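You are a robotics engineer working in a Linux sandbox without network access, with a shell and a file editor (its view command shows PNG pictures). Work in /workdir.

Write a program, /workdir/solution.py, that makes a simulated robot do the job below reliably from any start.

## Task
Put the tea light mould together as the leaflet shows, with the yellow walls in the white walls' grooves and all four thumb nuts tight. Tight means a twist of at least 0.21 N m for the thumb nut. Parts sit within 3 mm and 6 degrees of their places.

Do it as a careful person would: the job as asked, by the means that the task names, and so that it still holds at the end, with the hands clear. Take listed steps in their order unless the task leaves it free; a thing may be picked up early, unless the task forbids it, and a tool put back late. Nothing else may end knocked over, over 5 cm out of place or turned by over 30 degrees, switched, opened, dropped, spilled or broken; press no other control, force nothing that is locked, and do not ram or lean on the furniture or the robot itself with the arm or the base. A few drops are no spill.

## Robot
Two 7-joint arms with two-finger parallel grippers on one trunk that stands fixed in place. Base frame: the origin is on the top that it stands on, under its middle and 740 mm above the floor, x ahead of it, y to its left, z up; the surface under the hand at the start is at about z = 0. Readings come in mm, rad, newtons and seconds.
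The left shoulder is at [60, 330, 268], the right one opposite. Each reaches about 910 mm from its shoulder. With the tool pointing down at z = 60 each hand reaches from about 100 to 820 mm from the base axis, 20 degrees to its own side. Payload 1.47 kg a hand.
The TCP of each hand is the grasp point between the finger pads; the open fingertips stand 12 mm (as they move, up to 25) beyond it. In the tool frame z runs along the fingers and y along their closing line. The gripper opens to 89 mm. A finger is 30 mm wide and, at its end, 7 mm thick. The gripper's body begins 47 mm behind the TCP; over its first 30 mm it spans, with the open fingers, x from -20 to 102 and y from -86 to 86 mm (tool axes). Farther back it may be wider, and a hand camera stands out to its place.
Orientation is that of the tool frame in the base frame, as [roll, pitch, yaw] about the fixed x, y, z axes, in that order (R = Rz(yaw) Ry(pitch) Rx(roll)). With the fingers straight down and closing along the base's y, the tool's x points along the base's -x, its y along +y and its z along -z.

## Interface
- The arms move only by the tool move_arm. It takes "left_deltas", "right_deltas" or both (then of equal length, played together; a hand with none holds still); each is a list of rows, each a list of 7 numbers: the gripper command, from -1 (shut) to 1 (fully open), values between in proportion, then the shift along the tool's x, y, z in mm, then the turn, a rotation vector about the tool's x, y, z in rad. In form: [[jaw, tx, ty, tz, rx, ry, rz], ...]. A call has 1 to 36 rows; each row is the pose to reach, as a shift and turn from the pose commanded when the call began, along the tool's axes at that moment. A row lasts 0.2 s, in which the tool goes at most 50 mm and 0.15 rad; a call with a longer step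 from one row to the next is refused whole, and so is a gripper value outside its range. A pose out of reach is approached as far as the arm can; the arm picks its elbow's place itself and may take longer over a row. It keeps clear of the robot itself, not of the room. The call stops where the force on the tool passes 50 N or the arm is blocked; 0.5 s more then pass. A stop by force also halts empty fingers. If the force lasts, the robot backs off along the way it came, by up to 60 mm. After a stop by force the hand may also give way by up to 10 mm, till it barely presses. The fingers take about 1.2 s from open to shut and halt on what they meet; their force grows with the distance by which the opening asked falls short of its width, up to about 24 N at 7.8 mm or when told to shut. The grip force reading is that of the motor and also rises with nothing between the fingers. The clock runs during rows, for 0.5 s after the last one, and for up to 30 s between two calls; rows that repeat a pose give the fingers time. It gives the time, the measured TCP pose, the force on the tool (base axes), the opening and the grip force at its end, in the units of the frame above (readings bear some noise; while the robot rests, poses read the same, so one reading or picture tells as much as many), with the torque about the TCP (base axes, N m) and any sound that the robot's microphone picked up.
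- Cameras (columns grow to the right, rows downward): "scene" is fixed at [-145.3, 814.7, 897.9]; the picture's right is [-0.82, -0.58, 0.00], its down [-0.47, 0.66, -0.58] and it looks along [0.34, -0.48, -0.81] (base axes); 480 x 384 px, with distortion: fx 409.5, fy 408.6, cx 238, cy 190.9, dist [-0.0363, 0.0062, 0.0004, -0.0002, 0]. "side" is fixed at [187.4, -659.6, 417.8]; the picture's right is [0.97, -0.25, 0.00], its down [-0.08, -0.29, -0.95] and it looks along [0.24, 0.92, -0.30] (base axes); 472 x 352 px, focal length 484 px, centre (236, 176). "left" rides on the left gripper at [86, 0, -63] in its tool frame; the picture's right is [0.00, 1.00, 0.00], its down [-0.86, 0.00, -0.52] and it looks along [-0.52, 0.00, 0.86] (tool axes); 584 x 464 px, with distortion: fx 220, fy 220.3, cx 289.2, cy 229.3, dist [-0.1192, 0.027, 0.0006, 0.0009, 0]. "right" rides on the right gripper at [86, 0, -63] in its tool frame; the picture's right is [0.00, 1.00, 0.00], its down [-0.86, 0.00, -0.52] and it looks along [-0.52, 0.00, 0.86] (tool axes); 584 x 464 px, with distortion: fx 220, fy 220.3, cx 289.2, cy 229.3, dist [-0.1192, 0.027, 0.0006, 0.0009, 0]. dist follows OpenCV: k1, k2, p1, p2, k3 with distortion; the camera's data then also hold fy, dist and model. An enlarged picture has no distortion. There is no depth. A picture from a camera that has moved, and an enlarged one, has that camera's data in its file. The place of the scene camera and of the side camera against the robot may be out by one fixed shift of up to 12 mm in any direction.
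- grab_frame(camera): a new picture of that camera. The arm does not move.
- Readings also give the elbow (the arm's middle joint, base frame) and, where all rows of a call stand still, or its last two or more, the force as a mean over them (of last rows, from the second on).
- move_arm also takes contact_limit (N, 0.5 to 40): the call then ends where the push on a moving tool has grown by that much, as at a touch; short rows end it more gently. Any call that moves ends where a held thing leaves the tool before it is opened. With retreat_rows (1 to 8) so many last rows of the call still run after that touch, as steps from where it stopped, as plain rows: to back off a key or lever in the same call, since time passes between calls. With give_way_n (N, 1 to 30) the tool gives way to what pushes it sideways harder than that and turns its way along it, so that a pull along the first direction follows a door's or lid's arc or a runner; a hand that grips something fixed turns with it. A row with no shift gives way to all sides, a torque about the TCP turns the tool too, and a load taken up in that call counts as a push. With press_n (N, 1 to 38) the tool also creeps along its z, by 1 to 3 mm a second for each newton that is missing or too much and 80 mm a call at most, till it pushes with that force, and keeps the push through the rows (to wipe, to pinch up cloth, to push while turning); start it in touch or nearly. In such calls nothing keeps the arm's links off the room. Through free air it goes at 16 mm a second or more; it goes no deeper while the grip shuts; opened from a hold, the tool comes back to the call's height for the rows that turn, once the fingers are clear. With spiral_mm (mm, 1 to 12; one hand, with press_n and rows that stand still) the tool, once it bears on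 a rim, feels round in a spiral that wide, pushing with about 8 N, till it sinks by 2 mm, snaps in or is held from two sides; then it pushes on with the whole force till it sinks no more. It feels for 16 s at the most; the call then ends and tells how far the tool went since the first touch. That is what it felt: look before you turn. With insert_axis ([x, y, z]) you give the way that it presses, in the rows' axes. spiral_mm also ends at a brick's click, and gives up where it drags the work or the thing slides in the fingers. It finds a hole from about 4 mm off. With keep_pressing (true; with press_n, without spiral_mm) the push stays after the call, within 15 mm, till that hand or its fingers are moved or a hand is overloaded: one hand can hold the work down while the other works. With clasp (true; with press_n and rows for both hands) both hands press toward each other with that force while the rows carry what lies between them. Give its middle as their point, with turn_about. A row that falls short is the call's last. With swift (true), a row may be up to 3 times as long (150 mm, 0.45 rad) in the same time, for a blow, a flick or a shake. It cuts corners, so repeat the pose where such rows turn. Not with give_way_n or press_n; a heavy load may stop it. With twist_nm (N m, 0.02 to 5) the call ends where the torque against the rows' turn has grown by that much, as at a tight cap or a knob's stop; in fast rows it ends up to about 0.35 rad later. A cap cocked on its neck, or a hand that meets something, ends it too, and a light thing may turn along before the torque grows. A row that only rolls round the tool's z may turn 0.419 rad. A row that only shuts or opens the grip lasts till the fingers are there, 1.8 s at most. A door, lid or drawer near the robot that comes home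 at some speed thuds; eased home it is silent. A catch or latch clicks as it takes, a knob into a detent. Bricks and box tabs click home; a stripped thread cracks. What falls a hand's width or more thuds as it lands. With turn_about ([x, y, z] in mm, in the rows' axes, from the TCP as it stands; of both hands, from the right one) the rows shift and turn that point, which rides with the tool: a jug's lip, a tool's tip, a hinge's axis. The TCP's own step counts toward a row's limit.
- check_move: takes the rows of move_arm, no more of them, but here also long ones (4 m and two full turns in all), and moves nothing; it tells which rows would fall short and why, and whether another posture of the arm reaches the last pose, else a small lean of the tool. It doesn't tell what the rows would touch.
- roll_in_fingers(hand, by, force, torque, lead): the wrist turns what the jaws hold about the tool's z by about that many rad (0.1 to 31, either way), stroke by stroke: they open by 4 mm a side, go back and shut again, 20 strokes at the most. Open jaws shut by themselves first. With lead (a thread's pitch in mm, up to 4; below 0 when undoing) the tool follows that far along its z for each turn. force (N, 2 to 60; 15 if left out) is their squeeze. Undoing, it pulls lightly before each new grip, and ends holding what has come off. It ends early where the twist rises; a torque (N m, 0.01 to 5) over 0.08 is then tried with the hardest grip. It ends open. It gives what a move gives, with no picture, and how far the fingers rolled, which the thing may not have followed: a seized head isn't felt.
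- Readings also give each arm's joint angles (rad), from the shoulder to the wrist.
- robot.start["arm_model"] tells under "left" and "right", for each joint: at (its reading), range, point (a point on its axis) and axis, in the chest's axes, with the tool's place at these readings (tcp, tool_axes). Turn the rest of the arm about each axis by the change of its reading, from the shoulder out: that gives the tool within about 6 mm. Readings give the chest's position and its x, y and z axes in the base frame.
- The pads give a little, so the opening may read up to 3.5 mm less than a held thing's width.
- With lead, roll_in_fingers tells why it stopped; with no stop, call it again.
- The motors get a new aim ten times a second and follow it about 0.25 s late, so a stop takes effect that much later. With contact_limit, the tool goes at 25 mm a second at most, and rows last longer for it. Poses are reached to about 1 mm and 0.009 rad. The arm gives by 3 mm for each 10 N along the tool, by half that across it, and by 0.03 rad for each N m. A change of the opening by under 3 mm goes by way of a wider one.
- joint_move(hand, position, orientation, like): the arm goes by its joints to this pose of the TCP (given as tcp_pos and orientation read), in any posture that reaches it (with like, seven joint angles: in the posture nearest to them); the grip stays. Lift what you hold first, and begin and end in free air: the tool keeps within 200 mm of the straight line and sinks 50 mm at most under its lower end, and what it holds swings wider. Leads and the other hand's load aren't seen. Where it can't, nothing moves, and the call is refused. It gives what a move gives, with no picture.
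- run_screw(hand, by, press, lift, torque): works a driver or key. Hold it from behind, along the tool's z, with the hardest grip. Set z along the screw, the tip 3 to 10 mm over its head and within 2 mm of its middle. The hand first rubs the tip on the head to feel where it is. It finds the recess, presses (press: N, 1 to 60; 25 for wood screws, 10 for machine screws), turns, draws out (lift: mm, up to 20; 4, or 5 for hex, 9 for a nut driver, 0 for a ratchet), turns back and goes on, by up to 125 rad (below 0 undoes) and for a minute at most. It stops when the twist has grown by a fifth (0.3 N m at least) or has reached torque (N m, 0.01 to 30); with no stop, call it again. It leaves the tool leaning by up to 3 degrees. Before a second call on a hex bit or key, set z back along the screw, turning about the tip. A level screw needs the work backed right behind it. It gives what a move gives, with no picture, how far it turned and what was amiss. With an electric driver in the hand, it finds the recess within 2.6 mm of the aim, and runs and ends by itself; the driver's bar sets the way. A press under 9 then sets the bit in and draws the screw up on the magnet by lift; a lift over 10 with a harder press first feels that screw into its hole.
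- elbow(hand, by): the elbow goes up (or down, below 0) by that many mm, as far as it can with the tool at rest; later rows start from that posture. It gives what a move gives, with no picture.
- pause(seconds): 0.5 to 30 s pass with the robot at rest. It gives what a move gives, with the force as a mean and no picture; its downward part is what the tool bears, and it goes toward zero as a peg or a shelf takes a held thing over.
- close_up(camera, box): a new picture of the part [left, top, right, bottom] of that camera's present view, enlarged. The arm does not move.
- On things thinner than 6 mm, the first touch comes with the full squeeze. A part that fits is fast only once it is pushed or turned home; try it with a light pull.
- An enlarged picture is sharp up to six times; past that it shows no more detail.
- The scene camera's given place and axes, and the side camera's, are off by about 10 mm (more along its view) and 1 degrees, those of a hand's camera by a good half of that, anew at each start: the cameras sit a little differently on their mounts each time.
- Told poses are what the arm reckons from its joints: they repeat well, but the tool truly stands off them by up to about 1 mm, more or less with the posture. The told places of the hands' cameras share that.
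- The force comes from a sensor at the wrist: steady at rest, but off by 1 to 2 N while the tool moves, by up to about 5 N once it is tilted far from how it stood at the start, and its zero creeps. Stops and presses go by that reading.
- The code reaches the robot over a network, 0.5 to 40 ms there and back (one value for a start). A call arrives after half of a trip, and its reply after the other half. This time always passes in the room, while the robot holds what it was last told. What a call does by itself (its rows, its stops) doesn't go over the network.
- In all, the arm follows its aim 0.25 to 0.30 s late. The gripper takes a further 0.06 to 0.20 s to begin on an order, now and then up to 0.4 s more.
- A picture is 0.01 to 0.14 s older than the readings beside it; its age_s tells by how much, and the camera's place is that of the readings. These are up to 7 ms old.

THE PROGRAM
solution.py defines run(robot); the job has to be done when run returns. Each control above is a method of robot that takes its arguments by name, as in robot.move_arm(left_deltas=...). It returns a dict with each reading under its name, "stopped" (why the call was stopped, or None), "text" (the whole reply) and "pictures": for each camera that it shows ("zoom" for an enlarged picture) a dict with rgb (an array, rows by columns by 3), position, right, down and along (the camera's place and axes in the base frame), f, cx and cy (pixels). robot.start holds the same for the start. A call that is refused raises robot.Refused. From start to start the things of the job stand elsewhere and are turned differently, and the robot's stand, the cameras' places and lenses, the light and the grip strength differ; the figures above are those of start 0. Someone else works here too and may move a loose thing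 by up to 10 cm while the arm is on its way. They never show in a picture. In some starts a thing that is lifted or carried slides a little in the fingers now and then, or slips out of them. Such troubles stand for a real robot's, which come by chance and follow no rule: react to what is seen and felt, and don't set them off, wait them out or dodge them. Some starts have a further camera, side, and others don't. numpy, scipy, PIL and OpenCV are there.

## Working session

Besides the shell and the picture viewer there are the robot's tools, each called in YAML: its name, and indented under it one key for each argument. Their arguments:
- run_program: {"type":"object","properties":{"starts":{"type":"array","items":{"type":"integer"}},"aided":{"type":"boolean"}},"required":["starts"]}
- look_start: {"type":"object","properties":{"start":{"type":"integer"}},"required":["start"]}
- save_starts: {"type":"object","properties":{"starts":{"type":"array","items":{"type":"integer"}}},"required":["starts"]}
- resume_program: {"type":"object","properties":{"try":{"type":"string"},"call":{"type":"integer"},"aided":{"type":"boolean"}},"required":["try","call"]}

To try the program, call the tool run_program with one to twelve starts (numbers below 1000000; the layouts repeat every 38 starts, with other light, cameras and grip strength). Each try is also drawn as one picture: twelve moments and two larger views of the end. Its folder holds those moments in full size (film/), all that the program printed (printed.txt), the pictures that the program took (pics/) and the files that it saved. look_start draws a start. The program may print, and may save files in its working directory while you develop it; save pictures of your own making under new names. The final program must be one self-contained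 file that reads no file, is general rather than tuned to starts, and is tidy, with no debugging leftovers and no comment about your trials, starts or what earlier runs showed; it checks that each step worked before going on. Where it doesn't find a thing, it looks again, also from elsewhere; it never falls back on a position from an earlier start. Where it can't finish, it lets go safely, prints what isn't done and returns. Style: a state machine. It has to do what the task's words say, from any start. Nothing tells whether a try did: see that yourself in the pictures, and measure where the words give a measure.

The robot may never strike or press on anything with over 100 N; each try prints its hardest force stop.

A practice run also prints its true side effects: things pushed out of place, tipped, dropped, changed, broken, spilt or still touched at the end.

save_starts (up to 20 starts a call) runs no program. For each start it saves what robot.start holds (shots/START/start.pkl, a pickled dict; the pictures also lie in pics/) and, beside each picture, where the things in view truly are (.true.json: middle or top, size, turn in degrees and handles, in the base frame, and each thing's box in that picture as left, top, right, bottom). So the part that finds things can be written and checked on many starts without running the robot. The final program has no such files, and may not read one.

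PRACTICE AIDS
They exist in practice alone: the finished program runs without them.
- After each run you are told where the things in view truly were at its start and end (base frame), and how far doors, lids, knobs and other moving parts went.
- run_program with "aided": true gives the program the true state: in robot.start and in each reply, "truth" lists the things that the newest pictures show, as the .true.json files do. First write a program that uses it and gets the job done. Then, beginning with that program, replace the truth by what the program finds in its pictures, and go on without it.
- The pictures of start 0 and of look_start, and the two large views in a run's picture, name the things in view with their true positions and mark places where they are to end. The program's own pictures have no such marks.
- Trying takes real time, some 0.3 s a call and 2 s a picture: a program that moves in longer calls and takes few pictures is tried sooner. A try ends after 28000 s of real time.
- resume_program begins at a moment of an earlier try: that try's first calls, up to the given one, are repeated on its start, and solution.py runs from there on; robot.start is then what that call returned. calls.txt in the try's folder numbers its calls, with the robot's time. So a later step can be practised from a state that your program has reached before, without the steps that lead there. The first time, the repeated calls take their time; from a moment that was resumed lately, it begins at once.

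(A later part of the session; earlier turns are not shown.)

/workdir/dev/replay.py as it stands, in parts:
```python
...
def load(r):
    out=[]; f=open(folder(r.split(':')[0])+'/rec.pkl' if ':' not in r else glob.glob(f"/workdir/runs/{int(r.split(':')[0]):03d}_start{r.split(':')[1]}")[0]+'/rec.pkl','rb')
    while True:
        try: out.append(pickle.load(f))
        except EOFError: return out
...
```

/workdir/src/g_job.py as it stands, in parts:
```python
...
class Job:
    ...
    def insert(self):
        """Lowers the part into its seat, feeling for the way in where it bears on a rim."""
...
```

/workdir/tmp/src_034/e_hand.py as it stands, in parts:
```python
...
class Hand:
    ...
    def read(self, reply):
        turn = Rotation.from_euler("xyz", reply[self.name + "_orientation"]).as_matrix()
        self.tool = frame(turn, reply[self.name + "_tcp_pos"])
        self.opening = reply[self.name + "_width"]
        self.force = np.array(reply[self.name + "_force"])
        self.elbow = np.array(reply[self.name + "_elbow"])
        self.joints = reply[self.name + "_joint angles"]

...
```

View /workdir/runs/035_start43/film.png

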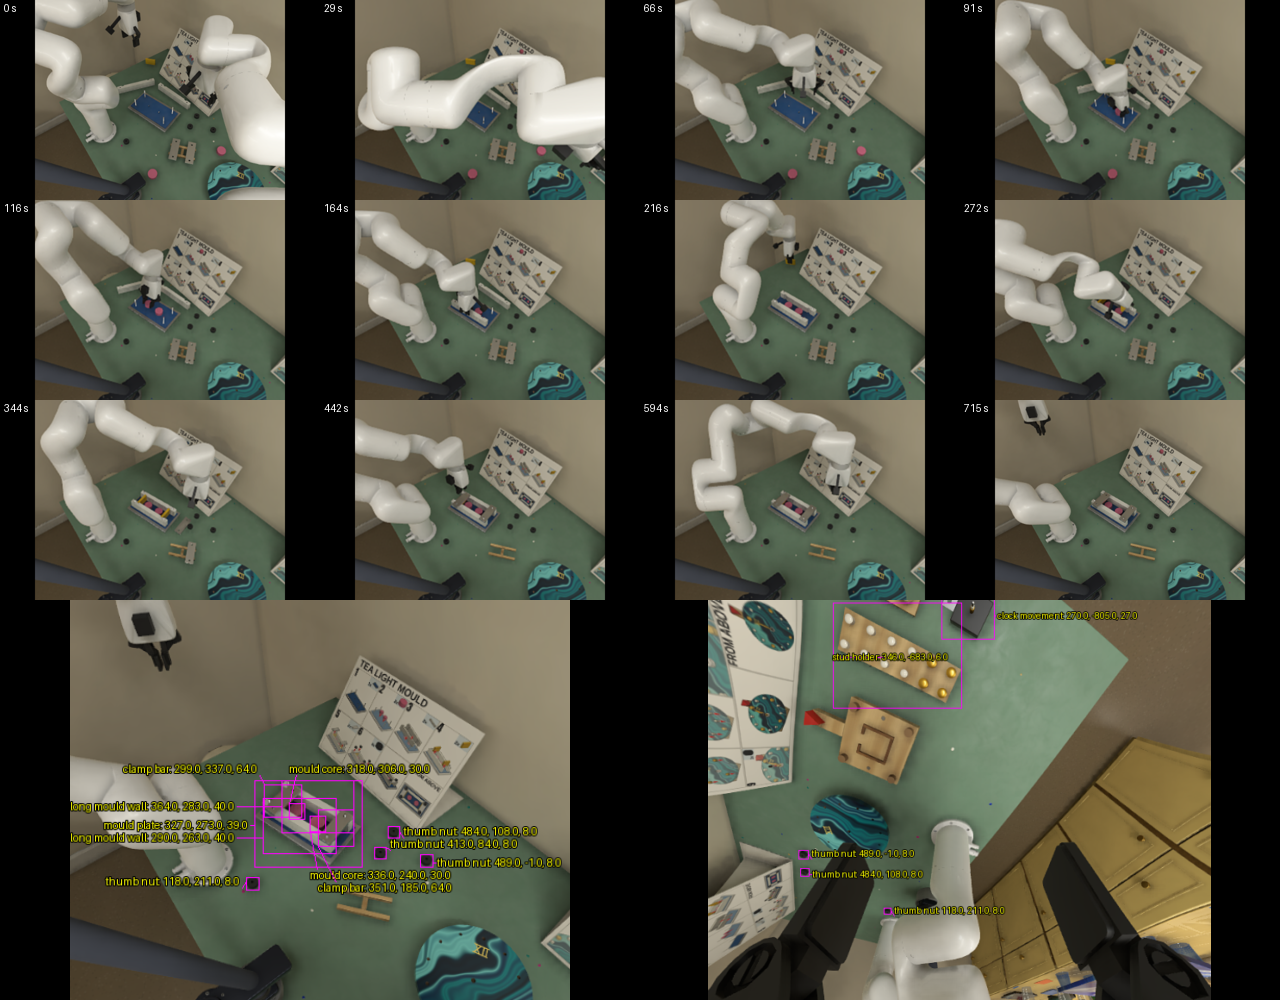

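```bash
cd /workdir; cat src/d_world.py
```

```text
# ----------------------------------------------------------------------------
# What is where
# ----------------------------------------------------------------------------

TABLE_AREA = ((-80, -860), (760, 900))
LYING = (4, 4, 0.4, 0.002, 0.002, 0.04)
CALIBRATION_SPREAD = np.array([6, 6, 8, 0.01, 0.01, 0.01, 10, 10, 0.1, 0.001, 0.001, 0.02])   # camera, then plate
IN_SEAT = (1.5, 1.5, 1.5, 0.02, 0.02, 0.02)


class Floor:
    """Where the table's top is known to be, with nothing large and unknown standing on it."""

    CELL = 6.0

    def __init__(self):
        self.bare = False
        self.margins = None

    def add(self, views, things, covers):
        """Takes in what the views show; `covers` are the known things that are sure to stand on the table."""
        for view in views:
            top = TopMap([view], 0.0, NOT_TABLE, things, TABLE_AREA, self.CELL)
            self.bare = self.bare | (top.seen & (top.fill < 0.3))
        known = cv2.morphologyEx(self.bare.astype(np.uint8), cv2.MORPH_OPEN, np.ones((3, 3)))
        for shape, pose in covers:
            outline = (apply(pose, shape.corners)[:, :2] - TABLE_AREA[0]) / self.CELL
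            cv2.fillConvexPoly(known, cv2.convexHull(np.rint(outline).astype(np.int32)), 1)
        known = np.pad(known, 10)
        known = cv2.morphologyEx(known, cv2.MORPH_CLOSE, cv2.getStructuringElement(cv2.MORPH_ELLIPSE, (17, 17)))
        inside, outside = (cv2.distanceTransform(mask, cv2.DIST_L2, 5) for mask in (known, 1 - known))
        self.margins = self.CELL * (inside - outside)[10:-10, 10:-10]

    def extent(self):
        """How far the known part of the table goes ahead and to the left."""
        return np.percentile(np.argwhere(self.margins > 0), 99.8, axis=0)[::-1] * self.CELL + TABLE_AREA[0]

    def margin(self, points):
        """How far inside the known part of the table each point is (negative outside)."""
        return sample(self.margins, (np.array(points)[None, :, :2] - TABLE_AREA[0]) / self.CELL)[0]


class Part:
    def __init__(self, kind, pose):
        self.kind, self.pose = kind, pose
        self.seat = None        # index into kind.seats, once it is on the mould
        self.on_plate = None    # its pose in the plate's frame there
        self.tight = False      # of a nut
        self.doubted = False    # whether it may have left its seat

    @property
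    def upright(self):
        return self.pose[2, 2] > 0.999

    def lay(self, pose):
        """Sets the pose; a wall or bar is the same either way up."""
        self.pose = pose if self.kind.round or pose[2, 2] > 0 else pose @ turned(Y_AXIS, math.pi)


class World:
    def __init__(self, hands):
        self.robot_parts = [(TRUNK, np.eye(4))] + [(ARM_BASE, shift(*h.shoulder[:2])) for h in hands]
        self.base_zones = [(BASE_ZONE, shift(*h.shoulder[:2])) for h in hands]
        self.scenery = []
        self.rest = []
        self.bounds = np.full(2, math.inf)      # ahead and to the left: walls may stand beyond
        self.floor = Floor()
        self.plate = None
        self.parts = []
        self.tumbled = set()    # the kinds of which a part may have come to lie any way up
        self.phantoms = []      # (kind, pose) of finds that a closer look did not bear out

    def things(self, *without):
        """Every known shape with its pose, but for the given parts or shapes."""
        things = self.robot_parts + self.scenery + self.rest + [(PLATE, self.plate)] * (self.plate is not None)
        return ([(shape, pose) for shape, pose in things if shape not in without]
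                + [(part.kind.shape, part.pose) for part in self.parts if part not in without])

    def clearance(self, movers, without=(), enough=20.0):
        things = self.things(*without) + self.base_zones
        to_walls = min((self.bounds - apply(pose, shape.corners)[:, :2]).min() for shape, pose in movers)
        return min(to_walls, *(separation(*mover, *thing, enough) for mover in movers for thing in things))

    def arm_clearance(self, balls, without=(), enough=20.0):
        """The clearance of an arm's links from the room and all in it; the robot itself minds the other arm."""
        room = min(enough + LINK_RADIUS, balls[:, 2].min(), (self.bounds - balls[:, :2]).min())
        for shape, pose in self.things(ARM_BASE, *without):
            near = np.linalg.norm(balls - apply(pose, shape.ball[0]), axis=1).min() < shape.ball[1] + room
            if near:
                room = min(room, shape.depth(pose, balls).min())
        return room - LINK_RADIUS

    def hidden_share(self, part, eye):
        """How much of a part the other things hide from an eye."""
        points = apply(part.pose, part.kind.edges[::max(1, len(part.kind.edges) // 24), :3])
        return np.any([shape.hides(pose, eye, points) for shape, pose in self.things(part)], axis=0).mean()

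    def loose(self, kind=None):
        return [p for p in self.parts if p.seat is None and kind in (None, p.kind)]

    def seated(self, kind=None):
        return [p for p in self.parts if p.seat is not None and kind in (None, p.kind)]

    def open_seats(self, kind):
        taken = [p.seat for p in self.seated(kind)]
        return [i for i in range(len(kind.seats)) if i not in taken]

    def due(self):
        """The kind of part that the leaflet's next step is about, or None when all is done."""
        for kind in LEAFLET_ORDER:
            if self.open_seats(kind) or kind is NUT and not all(nut.tight for nut in self.seated(NUT)):
                return kind
        return None

    def missing(self, kind):
        return len(kind.seats) - sum(p.kind is kind for p in self.parts)

    def forget(self, part):
        if part in self.parts:
            self.parts.remove(part)

    def lies_on_mould(self, part):
        points = apply(inverse(self.plate) @ part.pose, part.kind.shape.skin)
        return (np.abs(points[:, :2]) < (120, 62)).all(axis=1).any()

    def nearest_views(self, views, pose, count=2):
        views = [v for v in views if v.sees(pose[None, :3, 3] + UP * 60, []).all()] or views
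        return sorted(views, key=lambda v: gap(v.camera, pose))[:count]

    # --- the plate and the scenery ---

    def move_plate(self, pose):
        self.plate = pose
        for part in self.seated():
            part.pose = pose @ part.on_plate

    def on_plate(self, pose):
        """The seated parts with the poses that they have if the plate has this one."""
        return [(part.kind.shape, pose @ part.on_plate) for part in self.seated()]

    def mould(self):
        """The plate with all that is seated on it, as one shape."""
        shape = Shape().add(PLATE, np.eye(4))
        for part in self.seated():
            shape.add(part.kind.shape, part.on_plate)
        return shape

    def track_plate(self, views, pose, reach, height_spread=0.7):
        """Moves the plate to where the views show it, within reach of the pose.

        Returns False if they show that it is not there, and None if too little of it is in sight.
        """
        things, starts = self.things(PLATE, *self.seated()), [on_table(pose)]
        spread = (reach / 2.5, reach / 2.5, height_spread, 0.001, 0.001, reach / 350)
        if reach > 4:
            starts.append(fit_pose(views, self.mould(), starts[0], spread, reach, things, only=COLOURED).pose)
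        fine = np.minimum(spread, (1, 1, 0.7, 0.001, 0.001, 0.004))
        fit = max((fit_pose(views, PLATE, start, fine, 2.5, things + self.on_plate(start)) for start in starts),
                  key=lambda fit: fit.score)
        if fit.count < 25:
            return None
        if fit.support >= 0.6:
            self.move_plate(fit.pose)
        return fit.support >= 0.6

    def first_guess(self, hand, views):
        """The camera's mount and the plate's pose that best explain where each view by itself shows the plate."""
        plate, things, rim = on_table(self.plate), self.things(PLATE, *self.seated()), ring(110, MAT_TOP, 4)
        sightings = []
        for view in views:
            fit = fit_pose([view], self.mould(), plate, (16, 16, 0.1, 0.001, 0.001, 0.01), 45, things, only=COLOURED)
            fit = fit_pose([view], self.mould(), fit.pose, (4, 4, 7, 0.01, 0.01, 0.02), 12, things, only=COLOURED)
            if fit.support > 0.6:
                sightings.append((view, apply(inverse(view.camera) @ fit.pose, rim)))

        def misses(x):
            mount, points = hand.mount @ nudge(x[:6]), apply(plate @ nudge(x[6:]), rim)
            return np.concatenate([x / CALIBRATION_SPREAD] + [
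                (view.pixels(apply(inverse(view.tool @ mount), points)) - view.pixels(seen)).ravel()
                * seen[:, 2].mean() / view.focal[0] for view, seen in sightings])

        x = least_squares(misses, np.zeros(12), loss="soft_l1", x_scale=CALIBRATION_SPREAD, max_nfev=40).x
        return hand.mount @ nudge(x[:6]), plate @ nudge(x[6:])

    def calibrate(self, hand, views):
        """Fits the camera's place on the hand, and the plate, to views of it from all round."""
        mount, plate = self.first_guess(hand, views)
        things = self.things(PLATE, *self.seated())
        for reach, spread, shape, only in ((7, 0.5, self.mould(), COLOURED), (2, 0.4, PLATE, None)):
            fit = Fit(views, shape, lambda x, view: (view.tool @ mount @ nudge(x[:6]), plate @ nudge(x[6:])),
                      spread * CALIBRATION_SPREAD, reach, things + self.on_plate(plate) * (shape is PLATE), only)
            mount, plate = mount @ nudge(fit.parameters[:6]), plate @ nudge(fit.parameters[6:])
        if fit.support >= 0.75:
            hand.mount, hand.calibrated = mount, True
            self.move_plate(plate)
        return hand.calibrated

    def find_plate(self, views):
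        if self.plate is not None and self.track_plate(self.nearest_views(views, self.plate, 4), self.plate, 8):
            return True
        things = self.robot_parts + self.scenery
        pattern = Pattern.of_outline(rectangle(232, 112), BLUE, MAT_TOP)
        poses = TopMap(views, MAT_TOP, BLUE, things, TABLE_AREA, 3.0).matches(pattern, 3, 40)
        if self.seated(LONG_WALL):
            pattern = Pattern.of_outline(LONG_WALL.outline, PALE, WALL_TOP)
            walls = TopMap(views, WALL_TOP, PALE, things, TABLE_AREA).matches(pattern, 6, (60, 12))
            poses += [wall @ shift(y=side * STUD_Y) for wall in walls for side in (1, -1)]
        for pose in poses:
            if self.plate is not None and abs(wrap(yaw_of(pose) - yaw_of(self.plate))) > math.pi / 2:
                pose = pose @ turned(UP, math.pi)
            if self.track_plate(self.nearest_views(views, pose, 1), pose, 10, 8.0):
                self.move_plate(on_table(self.plate))
                return True
        return False

    def find_scenery(self, views):
        """The standing leaflets and the clock face, which the hands have to keep clear of."""
        self.scenery = []
        foot = np.linspace(-200, 200, 15)
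        ends = [(x, y) for x in (-6, 0, 6, 12) for y in (-226, 226)]
        leaflet = Pattern(PALE, 0.0, [(8, y) for y in foot], [(-8, y) for y in foot] + ends,
                          [(0, y) for y in foot], [(-1, 0)] * len(foot), np.arange(-24, 25) * 0.02)
        clock = Pattern.of_outline(polygon(110, 32), NOT_TABLE, 52.0)
        area = (TABLE_AREA[0], (660, TABLE_AREA[1][1]))
        for shape, pattern, count, spacing in 2 * [(LEAFLET, leaflet, 8, (12, 25))] + [(CLOCK, clock, 3, 30)]:
            top = TopMap(views, pattern.height, pattern.tint, self.things(), area, 3.0)
            fits = [fit_pose(self.nearest_views(views, pose), shape, pose, (6, 12, 1, 0.003, 0.003, 0.015), 20,
                             self.things()) for pose in top.matches(pattern, count, spacing)]
            fits = [fit for fit in fits if fit.support > 0.7 and fit.score > 0.45 and fit.count > 20
                    and all(separation(shape, fit.pose, *thing, 1.0) > 0 for thing in self.scenery)]
            if fits:
                self.scenery.append((shape, on_table(max(fits, key=lambda fit: fit.merit).pose)))

    def note_floor(self, views):
        covers = [thing for thing in self.things() if thing[0] is not LEAFLET]
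        self.floor.add(views, self.things(), covers)
        ahead, left = self.floor.extent()
        backs = [apply(pose, shape.corners)[:, 0].max() for shape, pose in self.scenery]
        self.bounds = np.array([max([ahead] + backs), left + 400])

    def tour(self, start):
        """Spots from which the whole table within reach is seen, the nearest to the start first."""
        left = self.floor.extent()[1]
        rows = np.linspace(-400, min(left - 100, 680), 5 if left > 600 else 4)
        return sorted((shift(x, y) for x in (170, 470) for y in rows), key=lambda spot: gap(spot, start))

    def note_rest(self):
        bars = [p for p in self.loose(BAR) if p.pose[2, 3] > REST_TOP]
        if not self.rest and len(bars) == 2 and gap(bars[0].pose, bars[1].pose) < 100:
            along = bars[1].pose[:2, 3] - bars[0].pose[:2, 3]
            self.rest = [(BAR_REST, upright(*(bars[0].pose[:2, 3] + along / 2), 0, math.atan2(along[0], -along[1])))]

    # --- the parts ---

    def fit_part(self, views, kind, pose, reach, part=None, free=False):
        """The fit of a part near the pose, or None where the pictures do not bear it out.

        Unless it is free, the part keeps its height and tilt.
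        """
        things = self.things(part)
        for may_flip in (kind in self.tumbled or not kind.round, False):
            if free:
                fit = fit_pose(views, kind.shape, pose, 4 * np.r_[1, 1, 1, turn_per_mm(kind)], reach, things, pose)
            else:
                fit = fit_pose(views, kind.shape, pose, LYING, reach, things)
                fit.pose = upright(*fit.pose[:2, 3], pose[2, 3], fit.parameters[5]) @ frame(pose[:3, :3])
            if not (may_flip and fit.support > 0.4 and lies_flipped(views, kind, fit.pose, things)):
                break
            pose = fit.pose @ kind.flip
            if not free:
                pose = raised(pose, kind.shape.bottom(fit.pose) - kind.shape.bottom(pose))
        share, _ = tint_share(views, kind, fit.pose, things)
        return fit if fit.support >= 0.6 and fit.count >= 14 and share >= 0.45 else None

    def standing_fits(self, views, kind, area):
        """Fits of parts that stand the right way up on the table or the rest."""
        fits = []
        for level in (REST_TOP, 0.0) if kind is BAR else (0.0,):
            pattern = Pattern.of_outline(kind.outline, kind.tint, level + kind.height)
            top = TopMap(views, pattern.height, kind.tint, self.things(), area)
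            for pose in top.matches(pattern, self.missing(kind) + 4, (kind.length * 0.6, kind.width * 0.6)):
                fits.append(self.fit_part(self.nearest_views(views, pose), kind,
                                          raised(pose, level + kind.height / 2), 6))
        return [fit for fit in fits if fit]

    def fallen_fits(self, views, kind, spot, hints):
        """Fits of parts that lie in any way; one that is all but level is made so."""
        fits = []
        for pose in hints + TintedSpace(views, kind.tint, self.things(), spot).matches(kind, 8):
            fit = self.fit_part(views, kind, pose, 6, free=True)
            level = fit and self.fit_part(views, kind, levelled(kind, fit.pose), 3)
            if level and level.score > 0.93 * fit.score:
                level.merit, fit = max(level.merit, 1.05 * fit.merit), level
            fits.append(fit)
        return [fit for fit in fits if fit and (kind.shape.bottom(fit.pose) < 4
                                                or self.clearance([(kind.shape, fit.pose)]) < 4)]

    def credible(self, kind, fit):
        """Whether a fit is good, and in a place where a part can be."""
        refuted = sum(k is kind and gap(pose, fit.pose) < 8 for k, pose in self.phantoms) > 1
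        body = Shape().block(*np.outer(kind.size, (-0.33, 0.33)))
        return (fit.support > 0.7 and fit.score > 0.44 and not refuted and kind.shape.bottom(fit.pose) > -3.5
                and self.floor.margin([fit.pose[:3, 3]])[0] > -20 and self.clearance([(body, fit.pose)], [PLATE]) > -1)

    def adopt(self, kind, fits):
        """Takes the best of the fits for the missing parts of that kind."""
        for fit in sorted(fits, key=lambda f: -f.merit):
            if self.missing(kind) and self.credible(kind, fit):
                self.parts.append(Part(kind, fit.pose))
                self.parts[-1].lay(fit.pose)
                self.note_seat(self.parts[-1])

    def note_seat(self, part):
        """Counts a part as seated if it lies in an open seat, or a nut if it is on a stud."""
        kind = part.kind
        for seat in self.open_seats(kind):
            for turn in kind.turns:
                place = kind.seats[seat] @ turned(UP, turn)
                off = inverse(self.plate @ place) @ part.pose
                on_stud = kind is NUT and np.linalg.norm(off[:2, 3]) < 3 and -3 < off[2, 3] < 10 and off[2, 2] > 0.96
                in_seat = np.linalg.norm(off[:3, 3]) < 2.4 and np.linalg.norm(turn_of(off)) < 0.06 + 0.14 * kind.round
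                if on_stud or in_seat:
                    part.seat, part.on_plate = seat, raised(place, off[2, 3] * on_stud)
                    part.pose = self.plate @ part.on_plate
                    return

    def confirm(self, views, part):
        """True if the views show the part, False if they show that it is not so, else None."""
        things = self.things(part)
        share, sight = tint_share(views, part.kind, part.pose, things)
        if sight < 0.4:
            return None
        if part.seat is not None:
            fit = fit_pose(views, part.kind.shape, part.pose, IN_SEAT, 4, things)
            return bool(share > 0.4 and fit.support > 0.55 and np.linalg.norm(fit.parameters[:3]) < 2.8)
        fit = self.fit_part(views, part.kind, part.pose, 9, part)
        if fit:
            part.lay(fit.pose)
            return True
        return False if sight > 0.9 or share < 0.4 else None

    def find_missing(self, views, spot):
        for kind in filter(self.missing, LEAFLET_ORDER):
            fits = self.standing_fits(views, kind, (spot[:2, 3] - 260, spot[:2, 3] + 260))
            if kind in self.tumbled:
                seats = [self.plate @ kind.seats[seat] for seat in self.open_seats(kind)]
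                hints = [fit.pose for fit in fits] + [seat for seat in seats if gap(seat, spot) < 260]
                fits = self.fallen_fits(views, kind, spot, hints)
            self.adopt(kind, fits)

    def take_in(self, views, spot):
        """Brings the surroundings of a spot up to date; returns the places of parts that were gone."""
        self.note_floor(views)
        self.find_missing(views, spot)
        exposed = [p for p in self.parts if (p.seat is None or p.doubted) and gap(p.pose, spot) < 190]
        gone = [part for part in exposed if self.confirm(views, part) is False]
        for part in exposed:
            part.doubted = False
        for part in gone:
            self.forget(part)
            if self.tumbled or part.seat is not None:
                self.tumbled.add(part.kind)
        if gone:
            self.find_missing(views, spot)
        for part in gone:       # one that is nowhere else, while its tint shows in its seat, is still there
            if (self.missing(part.kind) and part.seat in self.open_seats(part.kind)
                    and tint_share(views, part.kind, part.pose, self.things())[0] > 0.5):
                self.parts.append(part)
        return [part.pose for part in gone]


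def levelled(kind, pose):
    """The nearest pose in which the part rests on a face (or its side), on the table if it is close to it."""
    up = pose[2, :3]
    axis = np.abs(up).argmax()
    own_up = unit(up * (1, 1, 0)) if kind.round and axis < 2 else np.eye(3)[axis] * np.sign(up[axis])
    pose = tilted(pose, pose[:3, :3] @ own_up, UP)
    bottom = kind.shape.bottom(pose)
    return raised(pose, -bottom) if abs(bottom) < 4 else pose
```

```bash
cd /workdir; python3 - <<'E'
import sys; sys.path.insert(0,'dev')
import replay
c=replay.load('035:129')
for n in list(range(287,299))+list(range(364,373))+list(range(425,434)):
    name,kw,rep=c[n]
    if name in('grab_frame','close_up'): continue
    if isinstance(rep,str): print(n,name,rep); continue
    print(n,name,{k:v for k,v in kw.items() if 'deltas' not in k},rep['t'],rep['left_tcp_pos'],rep['left_force'],rep['left_torque'],rep['left_width'],rep.get('fingers rolled'),rep['stopped'], [l for l in rep['text'].splitlines() if 'sound' in l])
print(c[371][2]['text'])
E
```

```text
287 move_arm {} 371.9 [189.8, 621.0, 376.8] [0.2, -0.2, -0.3] [0.03, 0.03, 0.02] 52.1 None None []
288 move_arm {} 373.0 [189.8, 621.0, 376.8] [0.5, -0.2, -0.2] [0.02, 0.08, 0.01] 52.1 None None []
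289 pause {'seconds': 0.5} 374.0 [189.8, 621.0, 376.8] [0.4, -0.2, -0.5] [0.02, 0.06, 0.01] 52.1 None None []
291 move_arm {} 375.1 [189.8, 621.0, 376.8] [0.3, 0.0, 0.1] [0.0, 0.05, 0.01] 52.1 None None []
292 move_arm {'contact_limit': 6} 376.9 [189.8, 621.0, 376.8] [0.5, -0.1, -0.1] [0.01, 0.07, 0.01] 52.1 None stopped in row 6 (right hand): the force on the tool changed by as much as was asked; the commanded pose now lies on the row's line, as far along as the tool got []
293 move_arm {'press_n': 7, 'insert_axis': [0.0019999986666669337, -0.004592628259472717, 0.9999874538067985]} 378.2 [189.8, 621.0, 376.8] [0.3, 0.0, 0.1] [-0.01, 0.04, 0.01] 52.1 None None []
294 roll_in_fingers {'hand': 'right', 'by': 31, 'torque': 0.3, 'lead': 1.0} 443.4 [189.8, 621.0, 376.8] [0.7, -0.3, -0.3] [0.04, 0.1, 0.0] 52.1 18.326 None []
295 move_arm {} 448.1 [189.8, 621.0, 376.8] [0.3, -0.3, -0.3] [0.02, 0.05, 0.0] 52.1 None None []
296 roll_in_fingers {'hand': 'right', 'by': 31, 'torque': 0.3, 'lead': 1.0} 513.1 [189.8, 621.0, 376.8] [0.2, 0.0, 0.1] [-0.02, 0.02, 0.01] 52.1 18.326 None []
297 move_arm {} 518.1 [189.8, 621.0, 376.8] [0.8, -0.4, 0.0] [0.05, 0.12, 0.01] 52.1 None None []
298 roll_in_fingers {'hand': 'right', 'by': 31, 'torque': 0.3, 'lead': 1.0} 534.4 [189.8, 621.0, 376.8] [0.2, 0.2, 0.0] [-0.05, 0.03, 0.01] 52.1 1.693 the twist at the wrist rose to the torque asked for []
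364 pause {'seconds': 0.5} 761.9 [288.4, 130.9, 112.6] [-0.1, -0.1, 0.0] [0.0, -0.01, 0.01] 26.9 None None []
366 move_arm {} 762.8 [288.5, 131.2, 109.2] [0.1, 0.1, -0.4] [-0.02, 0.02, 0.01] 26.9 None None []
367 move_arm {'contact_limit': 6} 764.6 [288.4, 131.2, 103.4] [-0.1, -0.2, 0.0] [0.05, 0.02, 0.0] 26.9 None stopped in row 7 (left hand): the force on the tool changed by as much as was asked; the commanded pose now lies on the row's line, as far along as the tool got []
368 move_arm {'press_n': 7, 'insert_axis': [-0.0029999955000020247, -0.005592599268754956, 0.9999798612274245]} 766.0 [288.3, 131.2, 101.1] [-2.3, 2.4, 5.2] [0.01, 0.18, -0.02] 26.3 None None []
369 roll_in_fingers {'hand': 'left', 'by': 31, 'torque': 0.3, 'lead': 1.0} 840.5 [288.8, 132.2, 95.0] [0.0, -0.4, 0.0] [0.05, 0.0, 0.0] 40.0 18.309 None []
370 move_arm {} 845.2 [288.7, 132.2, 94.4] [0.1, -0.3, 0.2] [0.02, 0.02, 0.01] 40.0 None None []
371 roll_in_fingers {'hand': 'left', 'by': 31, 'torque': 0.3, 'lead': 1.0} 875.0 [288.5, 131.7, 94.9] [0.5, -0.3, -0.3] [0.04, 0.07, 0.0] 40.9 3.91 the twist at the wrist rose to the torque asked for []
372 move_arm {} 876.3 [288.5, 131.7, 94.8] [0.5, -0.3, -0.3] [0.04, 0.07, 0.0] 48.7 None None []
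426 move_arm {} 977.8 [363.1, 124.1, 107.9] [0.3, -0.1, -0.2] [0.0, 0.03, 0.01] 25.5 None None []
427 move_arm {'contact_limit': 6} 979.7 [363.0, 124.1, 101.3] [0.3, 0.0, 0.3] [-0.02, 0.09, 0.0] 25.5 None stopped in row 7 (left hand): the force on the tool changed by as much as was asked; the commanded pose now lies on the row's line, as far along as the tool got []
428 move_arm {'press_n': 7, 'insert_axis': [-0.008999878500492074, -0.0035925003601307384, 0.9999530469617758]} 981.0 [363.0, 124.1, 101.3] [-3.3, 2.2, 7.6] [0.0, 0.08, 0.0] 25.5 None None []
429 roll_in_fingers {'hand': 'left', 'by': 31, 'torque': 0.3, 'lead': 1.0} 1046.4 [364.2, 123.0, 98.8] [0.3, 0.0, 0.2] [0.0, 0.05, 0.0] 38.9 18.326 None []
430 move_arm {} 1051.4 [364.3, 123.0, 98.6] [0.5, -0.3, -0.5] [0.03, 0.07, 0.01] 38.9 None None []
431 roll_in_fingers {'hand': 'left', 'by': 31, 'torque': 0.3, 'lead': 1.0} 1115.5 [363.4, 123.5, 95.2] [0.6, 0.0, -0.3] [-0.01, 0.08, -0.01] 41.2 18.326 None []
432 move_arm {} 1120.2 [362.9, 123.9, 94.9] [0.3, 0.4, -0.3] [-0.08, 0.04, 0.0] 41.2 None None []
433 roll_in_fingers {'hand': 'left', 'by': 31, 'torque': 0.3, 'lead': 1.0} 1137.8 [363.9, 124.9, 95.4] [0.2, 0.0, -0.2] [-0.01, 0.02, 0.0] 42.0 2.304 the twist at the wrist rose to the torque asked for []
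t: 875.0
left_tcp_pos: [288.5, 131.7, 94.9]
left_orientation: [-3.142, -0.007, -2.77]
left_force: [0.5, -0.3, -0.3]
left_mean force: [0.34, -0.16, -0.42]
left_torque: [0.04, 0.07, 0.0]
left_width: 40.9
left_gripper_force: 0.0
left_joint angles: [1.267, -0.393, -0.604, 2.794, -0.332, 0.707, -1.815]
left_elbow: [66.9, 408.1, 555.1]
right_tcp_pos: [188.8, -619.6, 379.8]
right_orientation: [3.14, 0.0, -1.1]
right_force: [-0.3, -0.1, -0.1]
right_mean force: [-0.39, -0.3, -0.06]
right_torque: [0.03, -0.02, -0.01]
right_width: 43.1
right_gripper_force: 0.1
right_joint angles: [-2.049, 1.553, 2.653, 1.913, -0.983, 2.545, 1.292]
right_elbow: [-53.2, -601.1, 320.0]
chest position: [0.1, -0.0, 268.3]
chest axes: [[1.0, 0.0, 0.0], [0.0, 1.0, 0.0], [0.0, 0.0, 1.0]]
fingers rolled: 3.91
strokes: 4
stopped: the twist at the wrist rose to the torque asked for
```

```bash
cd /workdir; cat > dev/nuts.py <<'E'
import sys,glob,re; sys.path.insert(0,'/workdir/dev')
import replay,numpy as np
for run in sys.argv[1:]:
  for d in sorted(glob.glob(f'/workdir/runs/{int(run):03d}_start*')):
    st=d.split('start')[-1]
    try: c=replay.load(f'{run}:{st}')
    except Exception as e: print(d,e); continue
    hs={int(m.group(1)):m.group(2) for m in re.finditer(r'n(\d+) .* insert -> \w+ h (\S+)',open(d+'/trace.txt').read())} if glob.glob(d+'/trace.txt') else {}
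    n=0
    while n<len(c):
        if c[n][0]=='roll_in_fingers':
            h=c[n][1]['hand']; m=n-1
            while c[m][0] in('grab_frame','close_up'): m-=1
            p=c[m][2]; s=f"{st} n{n} {h[0]} h={[v for k,v in hs.items() if n-12<k<n]} w{p[h+'_width']} F{p[h+'_force']} z{p[h+'_tcp_pos'][2]}"; tot=0; t=p['t']; xy=np.array(p[h+'_tcp_pos'][:2])
            while n<len(c) and (c[n][0]=='roll_in_fingers' or n+1<len(c) and c[n+1][0]=='roll_in_fingers'):
                r=c[n][2]
                if c[n][0]=='roll_in_fingers':
                    tot+=r['fingers rolled']; s+=f" | {r['fingers rolled']:.1f}/{r['strokes']} {r['t']-t:.0f}s z{r[h+'_tcp_pos'][2]} w{r[h+'_width']:.0f} d{np.linalg.norm(np.array(r[h+'_tcp_pos'][:2])-xy):.1f}"
                t=r['t']; n+=1
            print(s,f'tot {tot:.1f}')
        n+=1
E
python3 dev/nuts.py 35
```

```text
101 n326 r h=['6.0'] w27.5 F[-3.4, -4.8, 7.5] z102.0 | 19.2/7 66s z100.7 w42 d1.0 | 18.4/8 73s z98.2 w42 d1.3 tot 37.6
101 n356 r h=['5.9'] w27.5 F[-1.6, -0.9, 4.1] z101.9 | 18.9/7 64s z98.9 w41 d0.5 | 19.2/7 65s z95.0 w41 d1.0 | 0.9/2 16s z93.6 w40 d1.3 tot 38.9
101 n389 r h=['5.9'] w27.9 F[-3.9, -9.0, 12.7] z101.1 | 18.9/7 65s z96.5 w42 d0.6 | 18.0/8 75s z93.8 w39 d1.0 | 1.5/3 15s z93.4 w40 d1.1 tot 38.3
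101 n443 r h=['6.0'] w27.2 F[-1.6, -3.5, 7.4] z102.2 | 18.9/7 64s z100.0 w41 d1.4 | 18.9/7 66s z96.8 w40 d0.3 | 0.2/2 13s z96.3 w40 d0.4 tot 37.9
107 n298 r h=['5.9'] w27.3 F[-1.2, -1.6, 3.5] z101.9 | 18.3/7 64s z99.3 w41 d2.0 | 18.2/7 64s z96.8 w42 d1.9 | 2.0/4 24s z95.9 w40 d1.9 tot 38.5
107 n331 r h=['6.1'] w25.9 F[1.0, -9.9, 7.6] z101.5 | 18.2/7 66s z98.3 w39 d0.1 | 18.3/7 67s z95.4 w40 d0.7 | 1.9/4 24s z93.5 w42 d0.6 tot 38.4
107 n365 l h=['5.9'] w27.3 F[-1.4, 0.7, 6.8] z101.9 | 18.5/7 64s z98.7 w41 d0.4 | 18.5/7 64s z96.3 w42 d0.7 | 1.5/3 14s z95.8 w40 d0.5 tot 38.5
107 n423 l h=['6.5'] w28.0 F[-1.5, 2.0, 5.4] z102.5 | 19.4/7 64s z98.7 w42 d0.1 | 18.6/9 81s z93.0 w41 d0.3 tot 38.0
112 n342 l h=['6.2'] w26.9 F[-1.5, 2.7, 6.8] z102.6 | 19.0/7 64s z101.0 w40 d0.1 | 18.9/7 64s z98.3 w41 d0.4 | 0.3/2 13s z98.6 w40 d0.4 tot 38.2
112 n376 r h=['6.6'] w27.6 F[-2.2, -2.8, 7.1] z101.6 | 18.3/7 64s z98.6 w41 d0.2 | 18.3/7 65s z96.9 w42 d0.3 | 2.1/3 17s z96.4 w42 d0.3 tot 38.7
112 n408 r h=['6.1'] w26.0 F[-1.2, -2.0, 3.7] z102.3 | 19.2/7 64s z99.4 w40 d1.9 | 19.2/7 64s z95.8 w42 d1.7 | 0.4/2 14s z95.9 w42 d2.9 tot 38.8
112 n501 l h=['7.0'] w26.0 F[0.1, -0.5, 0.4] z102.5 | 18.7/7 64s z98.6 w39 d0.6 | 18.7/7 64s z96.3 w41 d0.8 | 0.6/2 14s z95.6 w41 d1.1 tot 38.0
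129 n294 r h=['6.0'] w27.2 F[-2.3, -2.0, 3.4] z102.2 | 18.3/7 65s z97.7 w41 d8.1 | 18.3/7 65s z96.4 w42 d10.2 | 1.7/3 16s z96.2 w42 d11.0 tot 38.3
129 n337 l h=['5.9'] w26.0 F[-2.8, 0.7, 7.0] z102.2 | 18.7/7 66s z98.9 w40 d0.8 | 17.2/8 73s z95.6 w41 d0.3 | 1.1/3 15s z95.1 w41 d0.4 tot 36.9
129 n369 l h=['5.5'] w26.3 F[-2.3, 2.4, 5.2] z101.1 | 18.3/8 74s z95.0 w40 d1.1 | 3.9/4 30s z94.9 w41 d0.5 tot 22.2
129 n429 l h=['6.5'] w25.5 F[-3.3, 2.2, 7.6] z101.3 | 18.3/7 65s z98.8 w39 d1.6 | 18.3/7 64s z95.2 w41 d0.7 | 2.3/3 18s z95.4 w42 d1.2 tot 39.0
174 n295 l h=['6.5'] w26.0 F[0.2, 0.4, 7.0] z102.6 | 18.7/7 64s z100.6 w39 d1.0 | 19.2/7 65s z100.1 w41 d1.5 | 0.4/2 13s z99.6 w42 d1.9 tot 38.3
174 n329 r h=['3.3'] w27.6 F[-1.5, -4.9, 6.7] z102.0 | 19.0/7 63s z99.1 w41 d0.6 | 18.3/8 73s z95.0 w39 d0.7 tot 37.3
174 n383 l h=['5.7'] w27.3 F[-0.9, 5.8, 5.9] z102.3 | 18.4/7 64s z99.9 w41 d0.9 | 18.4/7 65s z96.1 w42 d0.7 | 1.7/3 16s z96.7 w41 d0.4 tot 38.5
174 n540 l h=['6.3'] w28.1 F[-1.2, 3.0, 6.2] z101.7 | 19.4/7 64s z99.2 w42 d0.3 | 18.7/8 73s z96.9 w42 d0.4 tot 38.1
64 n291 r h=['5.4'] w28.0 F[-1.5, -4.3, 6.5] z102.9 | 18.3/7 62s z99.5 w42 d0.5 | 18.3/7 63s z96.4 w42 d0.7 | 1.4/3 15s z96.1 w39 d0.5 tot 38.1
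64 n323 r h=['6.1'] w27.6 F[-3.5, -2.8, 8.4] z102.7 | 18.5/7 63s z99.1 w41 d0.7 | 18.5/7 64s z96.7 w42 d1.1 | 1.7/3 16s z96.8 w40 d0.5 tot 38.7
64 n355 r h=['5.8'] w25.6 F[-2.4, -4.1, 7.8] z99.2 | 19.0/7 65s z97.0 w39 d0.9 | 19.0/7 64s z93.7 w41 d1.0 | 0.3/2 13s z93.4 w41 d0.7 tot 38.4
64 n390 l h=['6.0'] w27.2 F[-2.7, 2.3, 5.7] z101.5 | 19.0/7 64s z98.6 w41 d0.6 | 19.2/7 64s z95.6 w41 d0.7 | 0.8/2 16s z96.0 w42 d1.0 tot 39.0
66 n294 r h=['6.7'] w26.0 F[-0.5, 0.0, 0.8] z102.2 | 18.9/7 69s z99.2 w40 d1.0 | 15.7/6 60s z97.6 w40 d0.3 | 3.5/4 29s z97.0 w40 d1.1 tot 38.0
66 n329 l h=['6.8'] w27.9 F[0.5, -0.8, 0.8] z102.0 | 19.2/7 65s z99.9 w42 d0.7 | 18.6/8 76s z97.6 w41 d0.3 tot 37.8
66 n362 r h=['5.4'] w27.2 F[0.9, -0.5, -2.8] z101.9 | 19.2/7 64s z99.3 w41 d0.2 | 19.0/7 65s z97.3 w42 d0.0 | 0.0/2 12s z96.8 w42 d0.3 tot 38.2
66 n394 r h=['6.2'] w27.6 F[-1.6, -4.9, 8.5] z102.4 | 18.5/7 64s z101.7 w41 d0.5 | 18.5/7 66s z98.8 w42 d1.2 | 1.7/3 17s z98.5 w42 d0.8 tot 38.7
67 n304 l h=['6.5'] w25.9 F[-3.2, 0.6, 6.0] z102.0 | 19.2/7 65s z98.1 w40 d0.5 | 19.2/7 67s z93.6 w42 d0.4 | 0.4/2 13s z93.6 w42 d0.4 tot 38.8
67 n337 l h=['6.7'] w27.5 F[-0.2, 0.4, 0.0] z102.0 | 19.2/7 64s z97.4 w42 d0.9 | 18.6/8 75s z93.6 w42 d0.4 | 0.5/2 14s z93.8 w41 d0.7 tot 38.3
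67 n369 l h=['6.5'] w28.2 F[-2.5, -0.4, 5.5] z102.1 | 19.2/7 64s z98.2 w42 d0.6 | 18.4/8 73s z93.7 w41 d0.6 tot 37.6
67 n399 l h=['6.6'] w26.9 F[-2.9, -1.6, 5.6] z102.1 | 19.2/7 65s z97.6 w41 d1.0 | 18.9/8 75s z93.6 w42 d1.6 tot 38.0
72 n272 l h=['6.7'] w26.0 F[-0.4, 0.2, 0.9] z101.8 | 18.3/7 65s z97.9 w40 d0.7 | 18.3/7 64s z93.9 w42 d0.6 | 1.4/3 16s z93.8 w42 d0.9 tot 38.1
72 n304 l h=['6.4'] w27.6 F[-2.3, 1.9, 5.6] z102.4 | 18.3/7 63s z101.0 w42 d0.3 | 18.5/7 64s z96.9 w42 d0.9 | 1.7/3 16s z96.9 w41 d0.7 tot 38.6
72 n336 l h=['6.1'] w27.9 F[-5.9, -1.0, 7.0] z102.5 | 19.2/7 64s z99.6 w42 d0.5 | 18.6/8 73s z96.3 w41 d0.4 tot 37.8
72 n366 l h=['6.6'] w26.0 F[-4.4, 1.5, 8.0] z101.8 | 16.1/7 61s z99.1 w40 d0.4 | 19.2/7 64s z93.7 w42 d0.2 | 2.9/3 18s z93.4 w40 d0.3 tot 38.2
77 n411 l h=['6.4'] w26.4 F[-0.5, 0.1, 0.6] z102.2 | 18.3/7 65s z99.0 w40 d0.4 | 18.3/7 66s z96.0 w42 d0.8 | 1.9/3 17s z95.7 w42 d0.7 tot 38.6
77 n457 r h=[] w43.6 F[-0.6, 0.5, 0.2] z102.3 | 18.3/7 64s z99.2 w42 d1.4 | 18.2/7 65s z96.2 w42 d0.6 | 1.9/3 16s z95.8 w41 d1.2 tot 38.3
77 n524 r h=['6.4'] w26.0 F[-1.3, -3.2, 6.7] z101.7 | 18.2/7 65s z99.2 w40 d0.4 | 18.3/7 65s z96.8 w40 d0.1 | 2.0/3 17s z96.5 w42 d0.8 tot 38.4
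77 n580 l h=['6.0'] w27.9 F[-4.9, -0.5, 6.1] z102.1 | 18.5/7 64s z99.6 w42 d0.4 | 19.4/7 66s z96.6 w39 d0.4 | 0.2/2 13s z96.2 w42 d0.6 tot 38.0
78 n341 r h=['5.8'] w27.6 F[0.0, -0.2, 0.5] z101.8 | 18.5/7 63s z98.6 w42 d1.2 | 18.5/7 64s z94.3 w42 d0.6 | 1.1/3 15s z93.3 w42 d0.7 tot 38.1
78 n376 l h=['5.0'] w26.4 F[-0.2, -0.1, 0.5] z99.8 | 19.2/7 64s z97.8 w40 d1.2 | 18.9/8 73s z96.5 w42 d2.5 tot 38.1
78 n479 r h=[] w43.6 F[-0.4, -0.1, -0.4] z102.1 | 18.3/7 64s z98.8 w42 d0.4 | 18.3/7 64s z96.1 w42 d0.6 | 1.5/3 15s z96.2 w39 d1.1 tot 38.1
78 n511 r h=['6.2'] w27.6 F[-1.5, -3.3, 5.2] z102.7 | 19.2/7 64s z100.0 w42 d0.6 | 18.6/8 72s z97.5 w39 d0.5 tot 37.8
```

```bash
cd /workdir; python3 dev/snap.py 035:129 361-374,420-436 3 600; ls runs/035_start129/ runs/035_start129/film
```

```text
runs/035_start129/:
calls.txt
film
film.png
pics
printed.txt
rec.pkl
snap.pkl
solution.py
trace.txt

runs/035_start129/film:
00_0s.png
01_29s.png
02_74s.png
03_120s.png
04_150s.png
05_192s.png
06_239s.png
07_300s.png
08_377s.png
09_642s.png
10_908s.png
11_1147s.png
```

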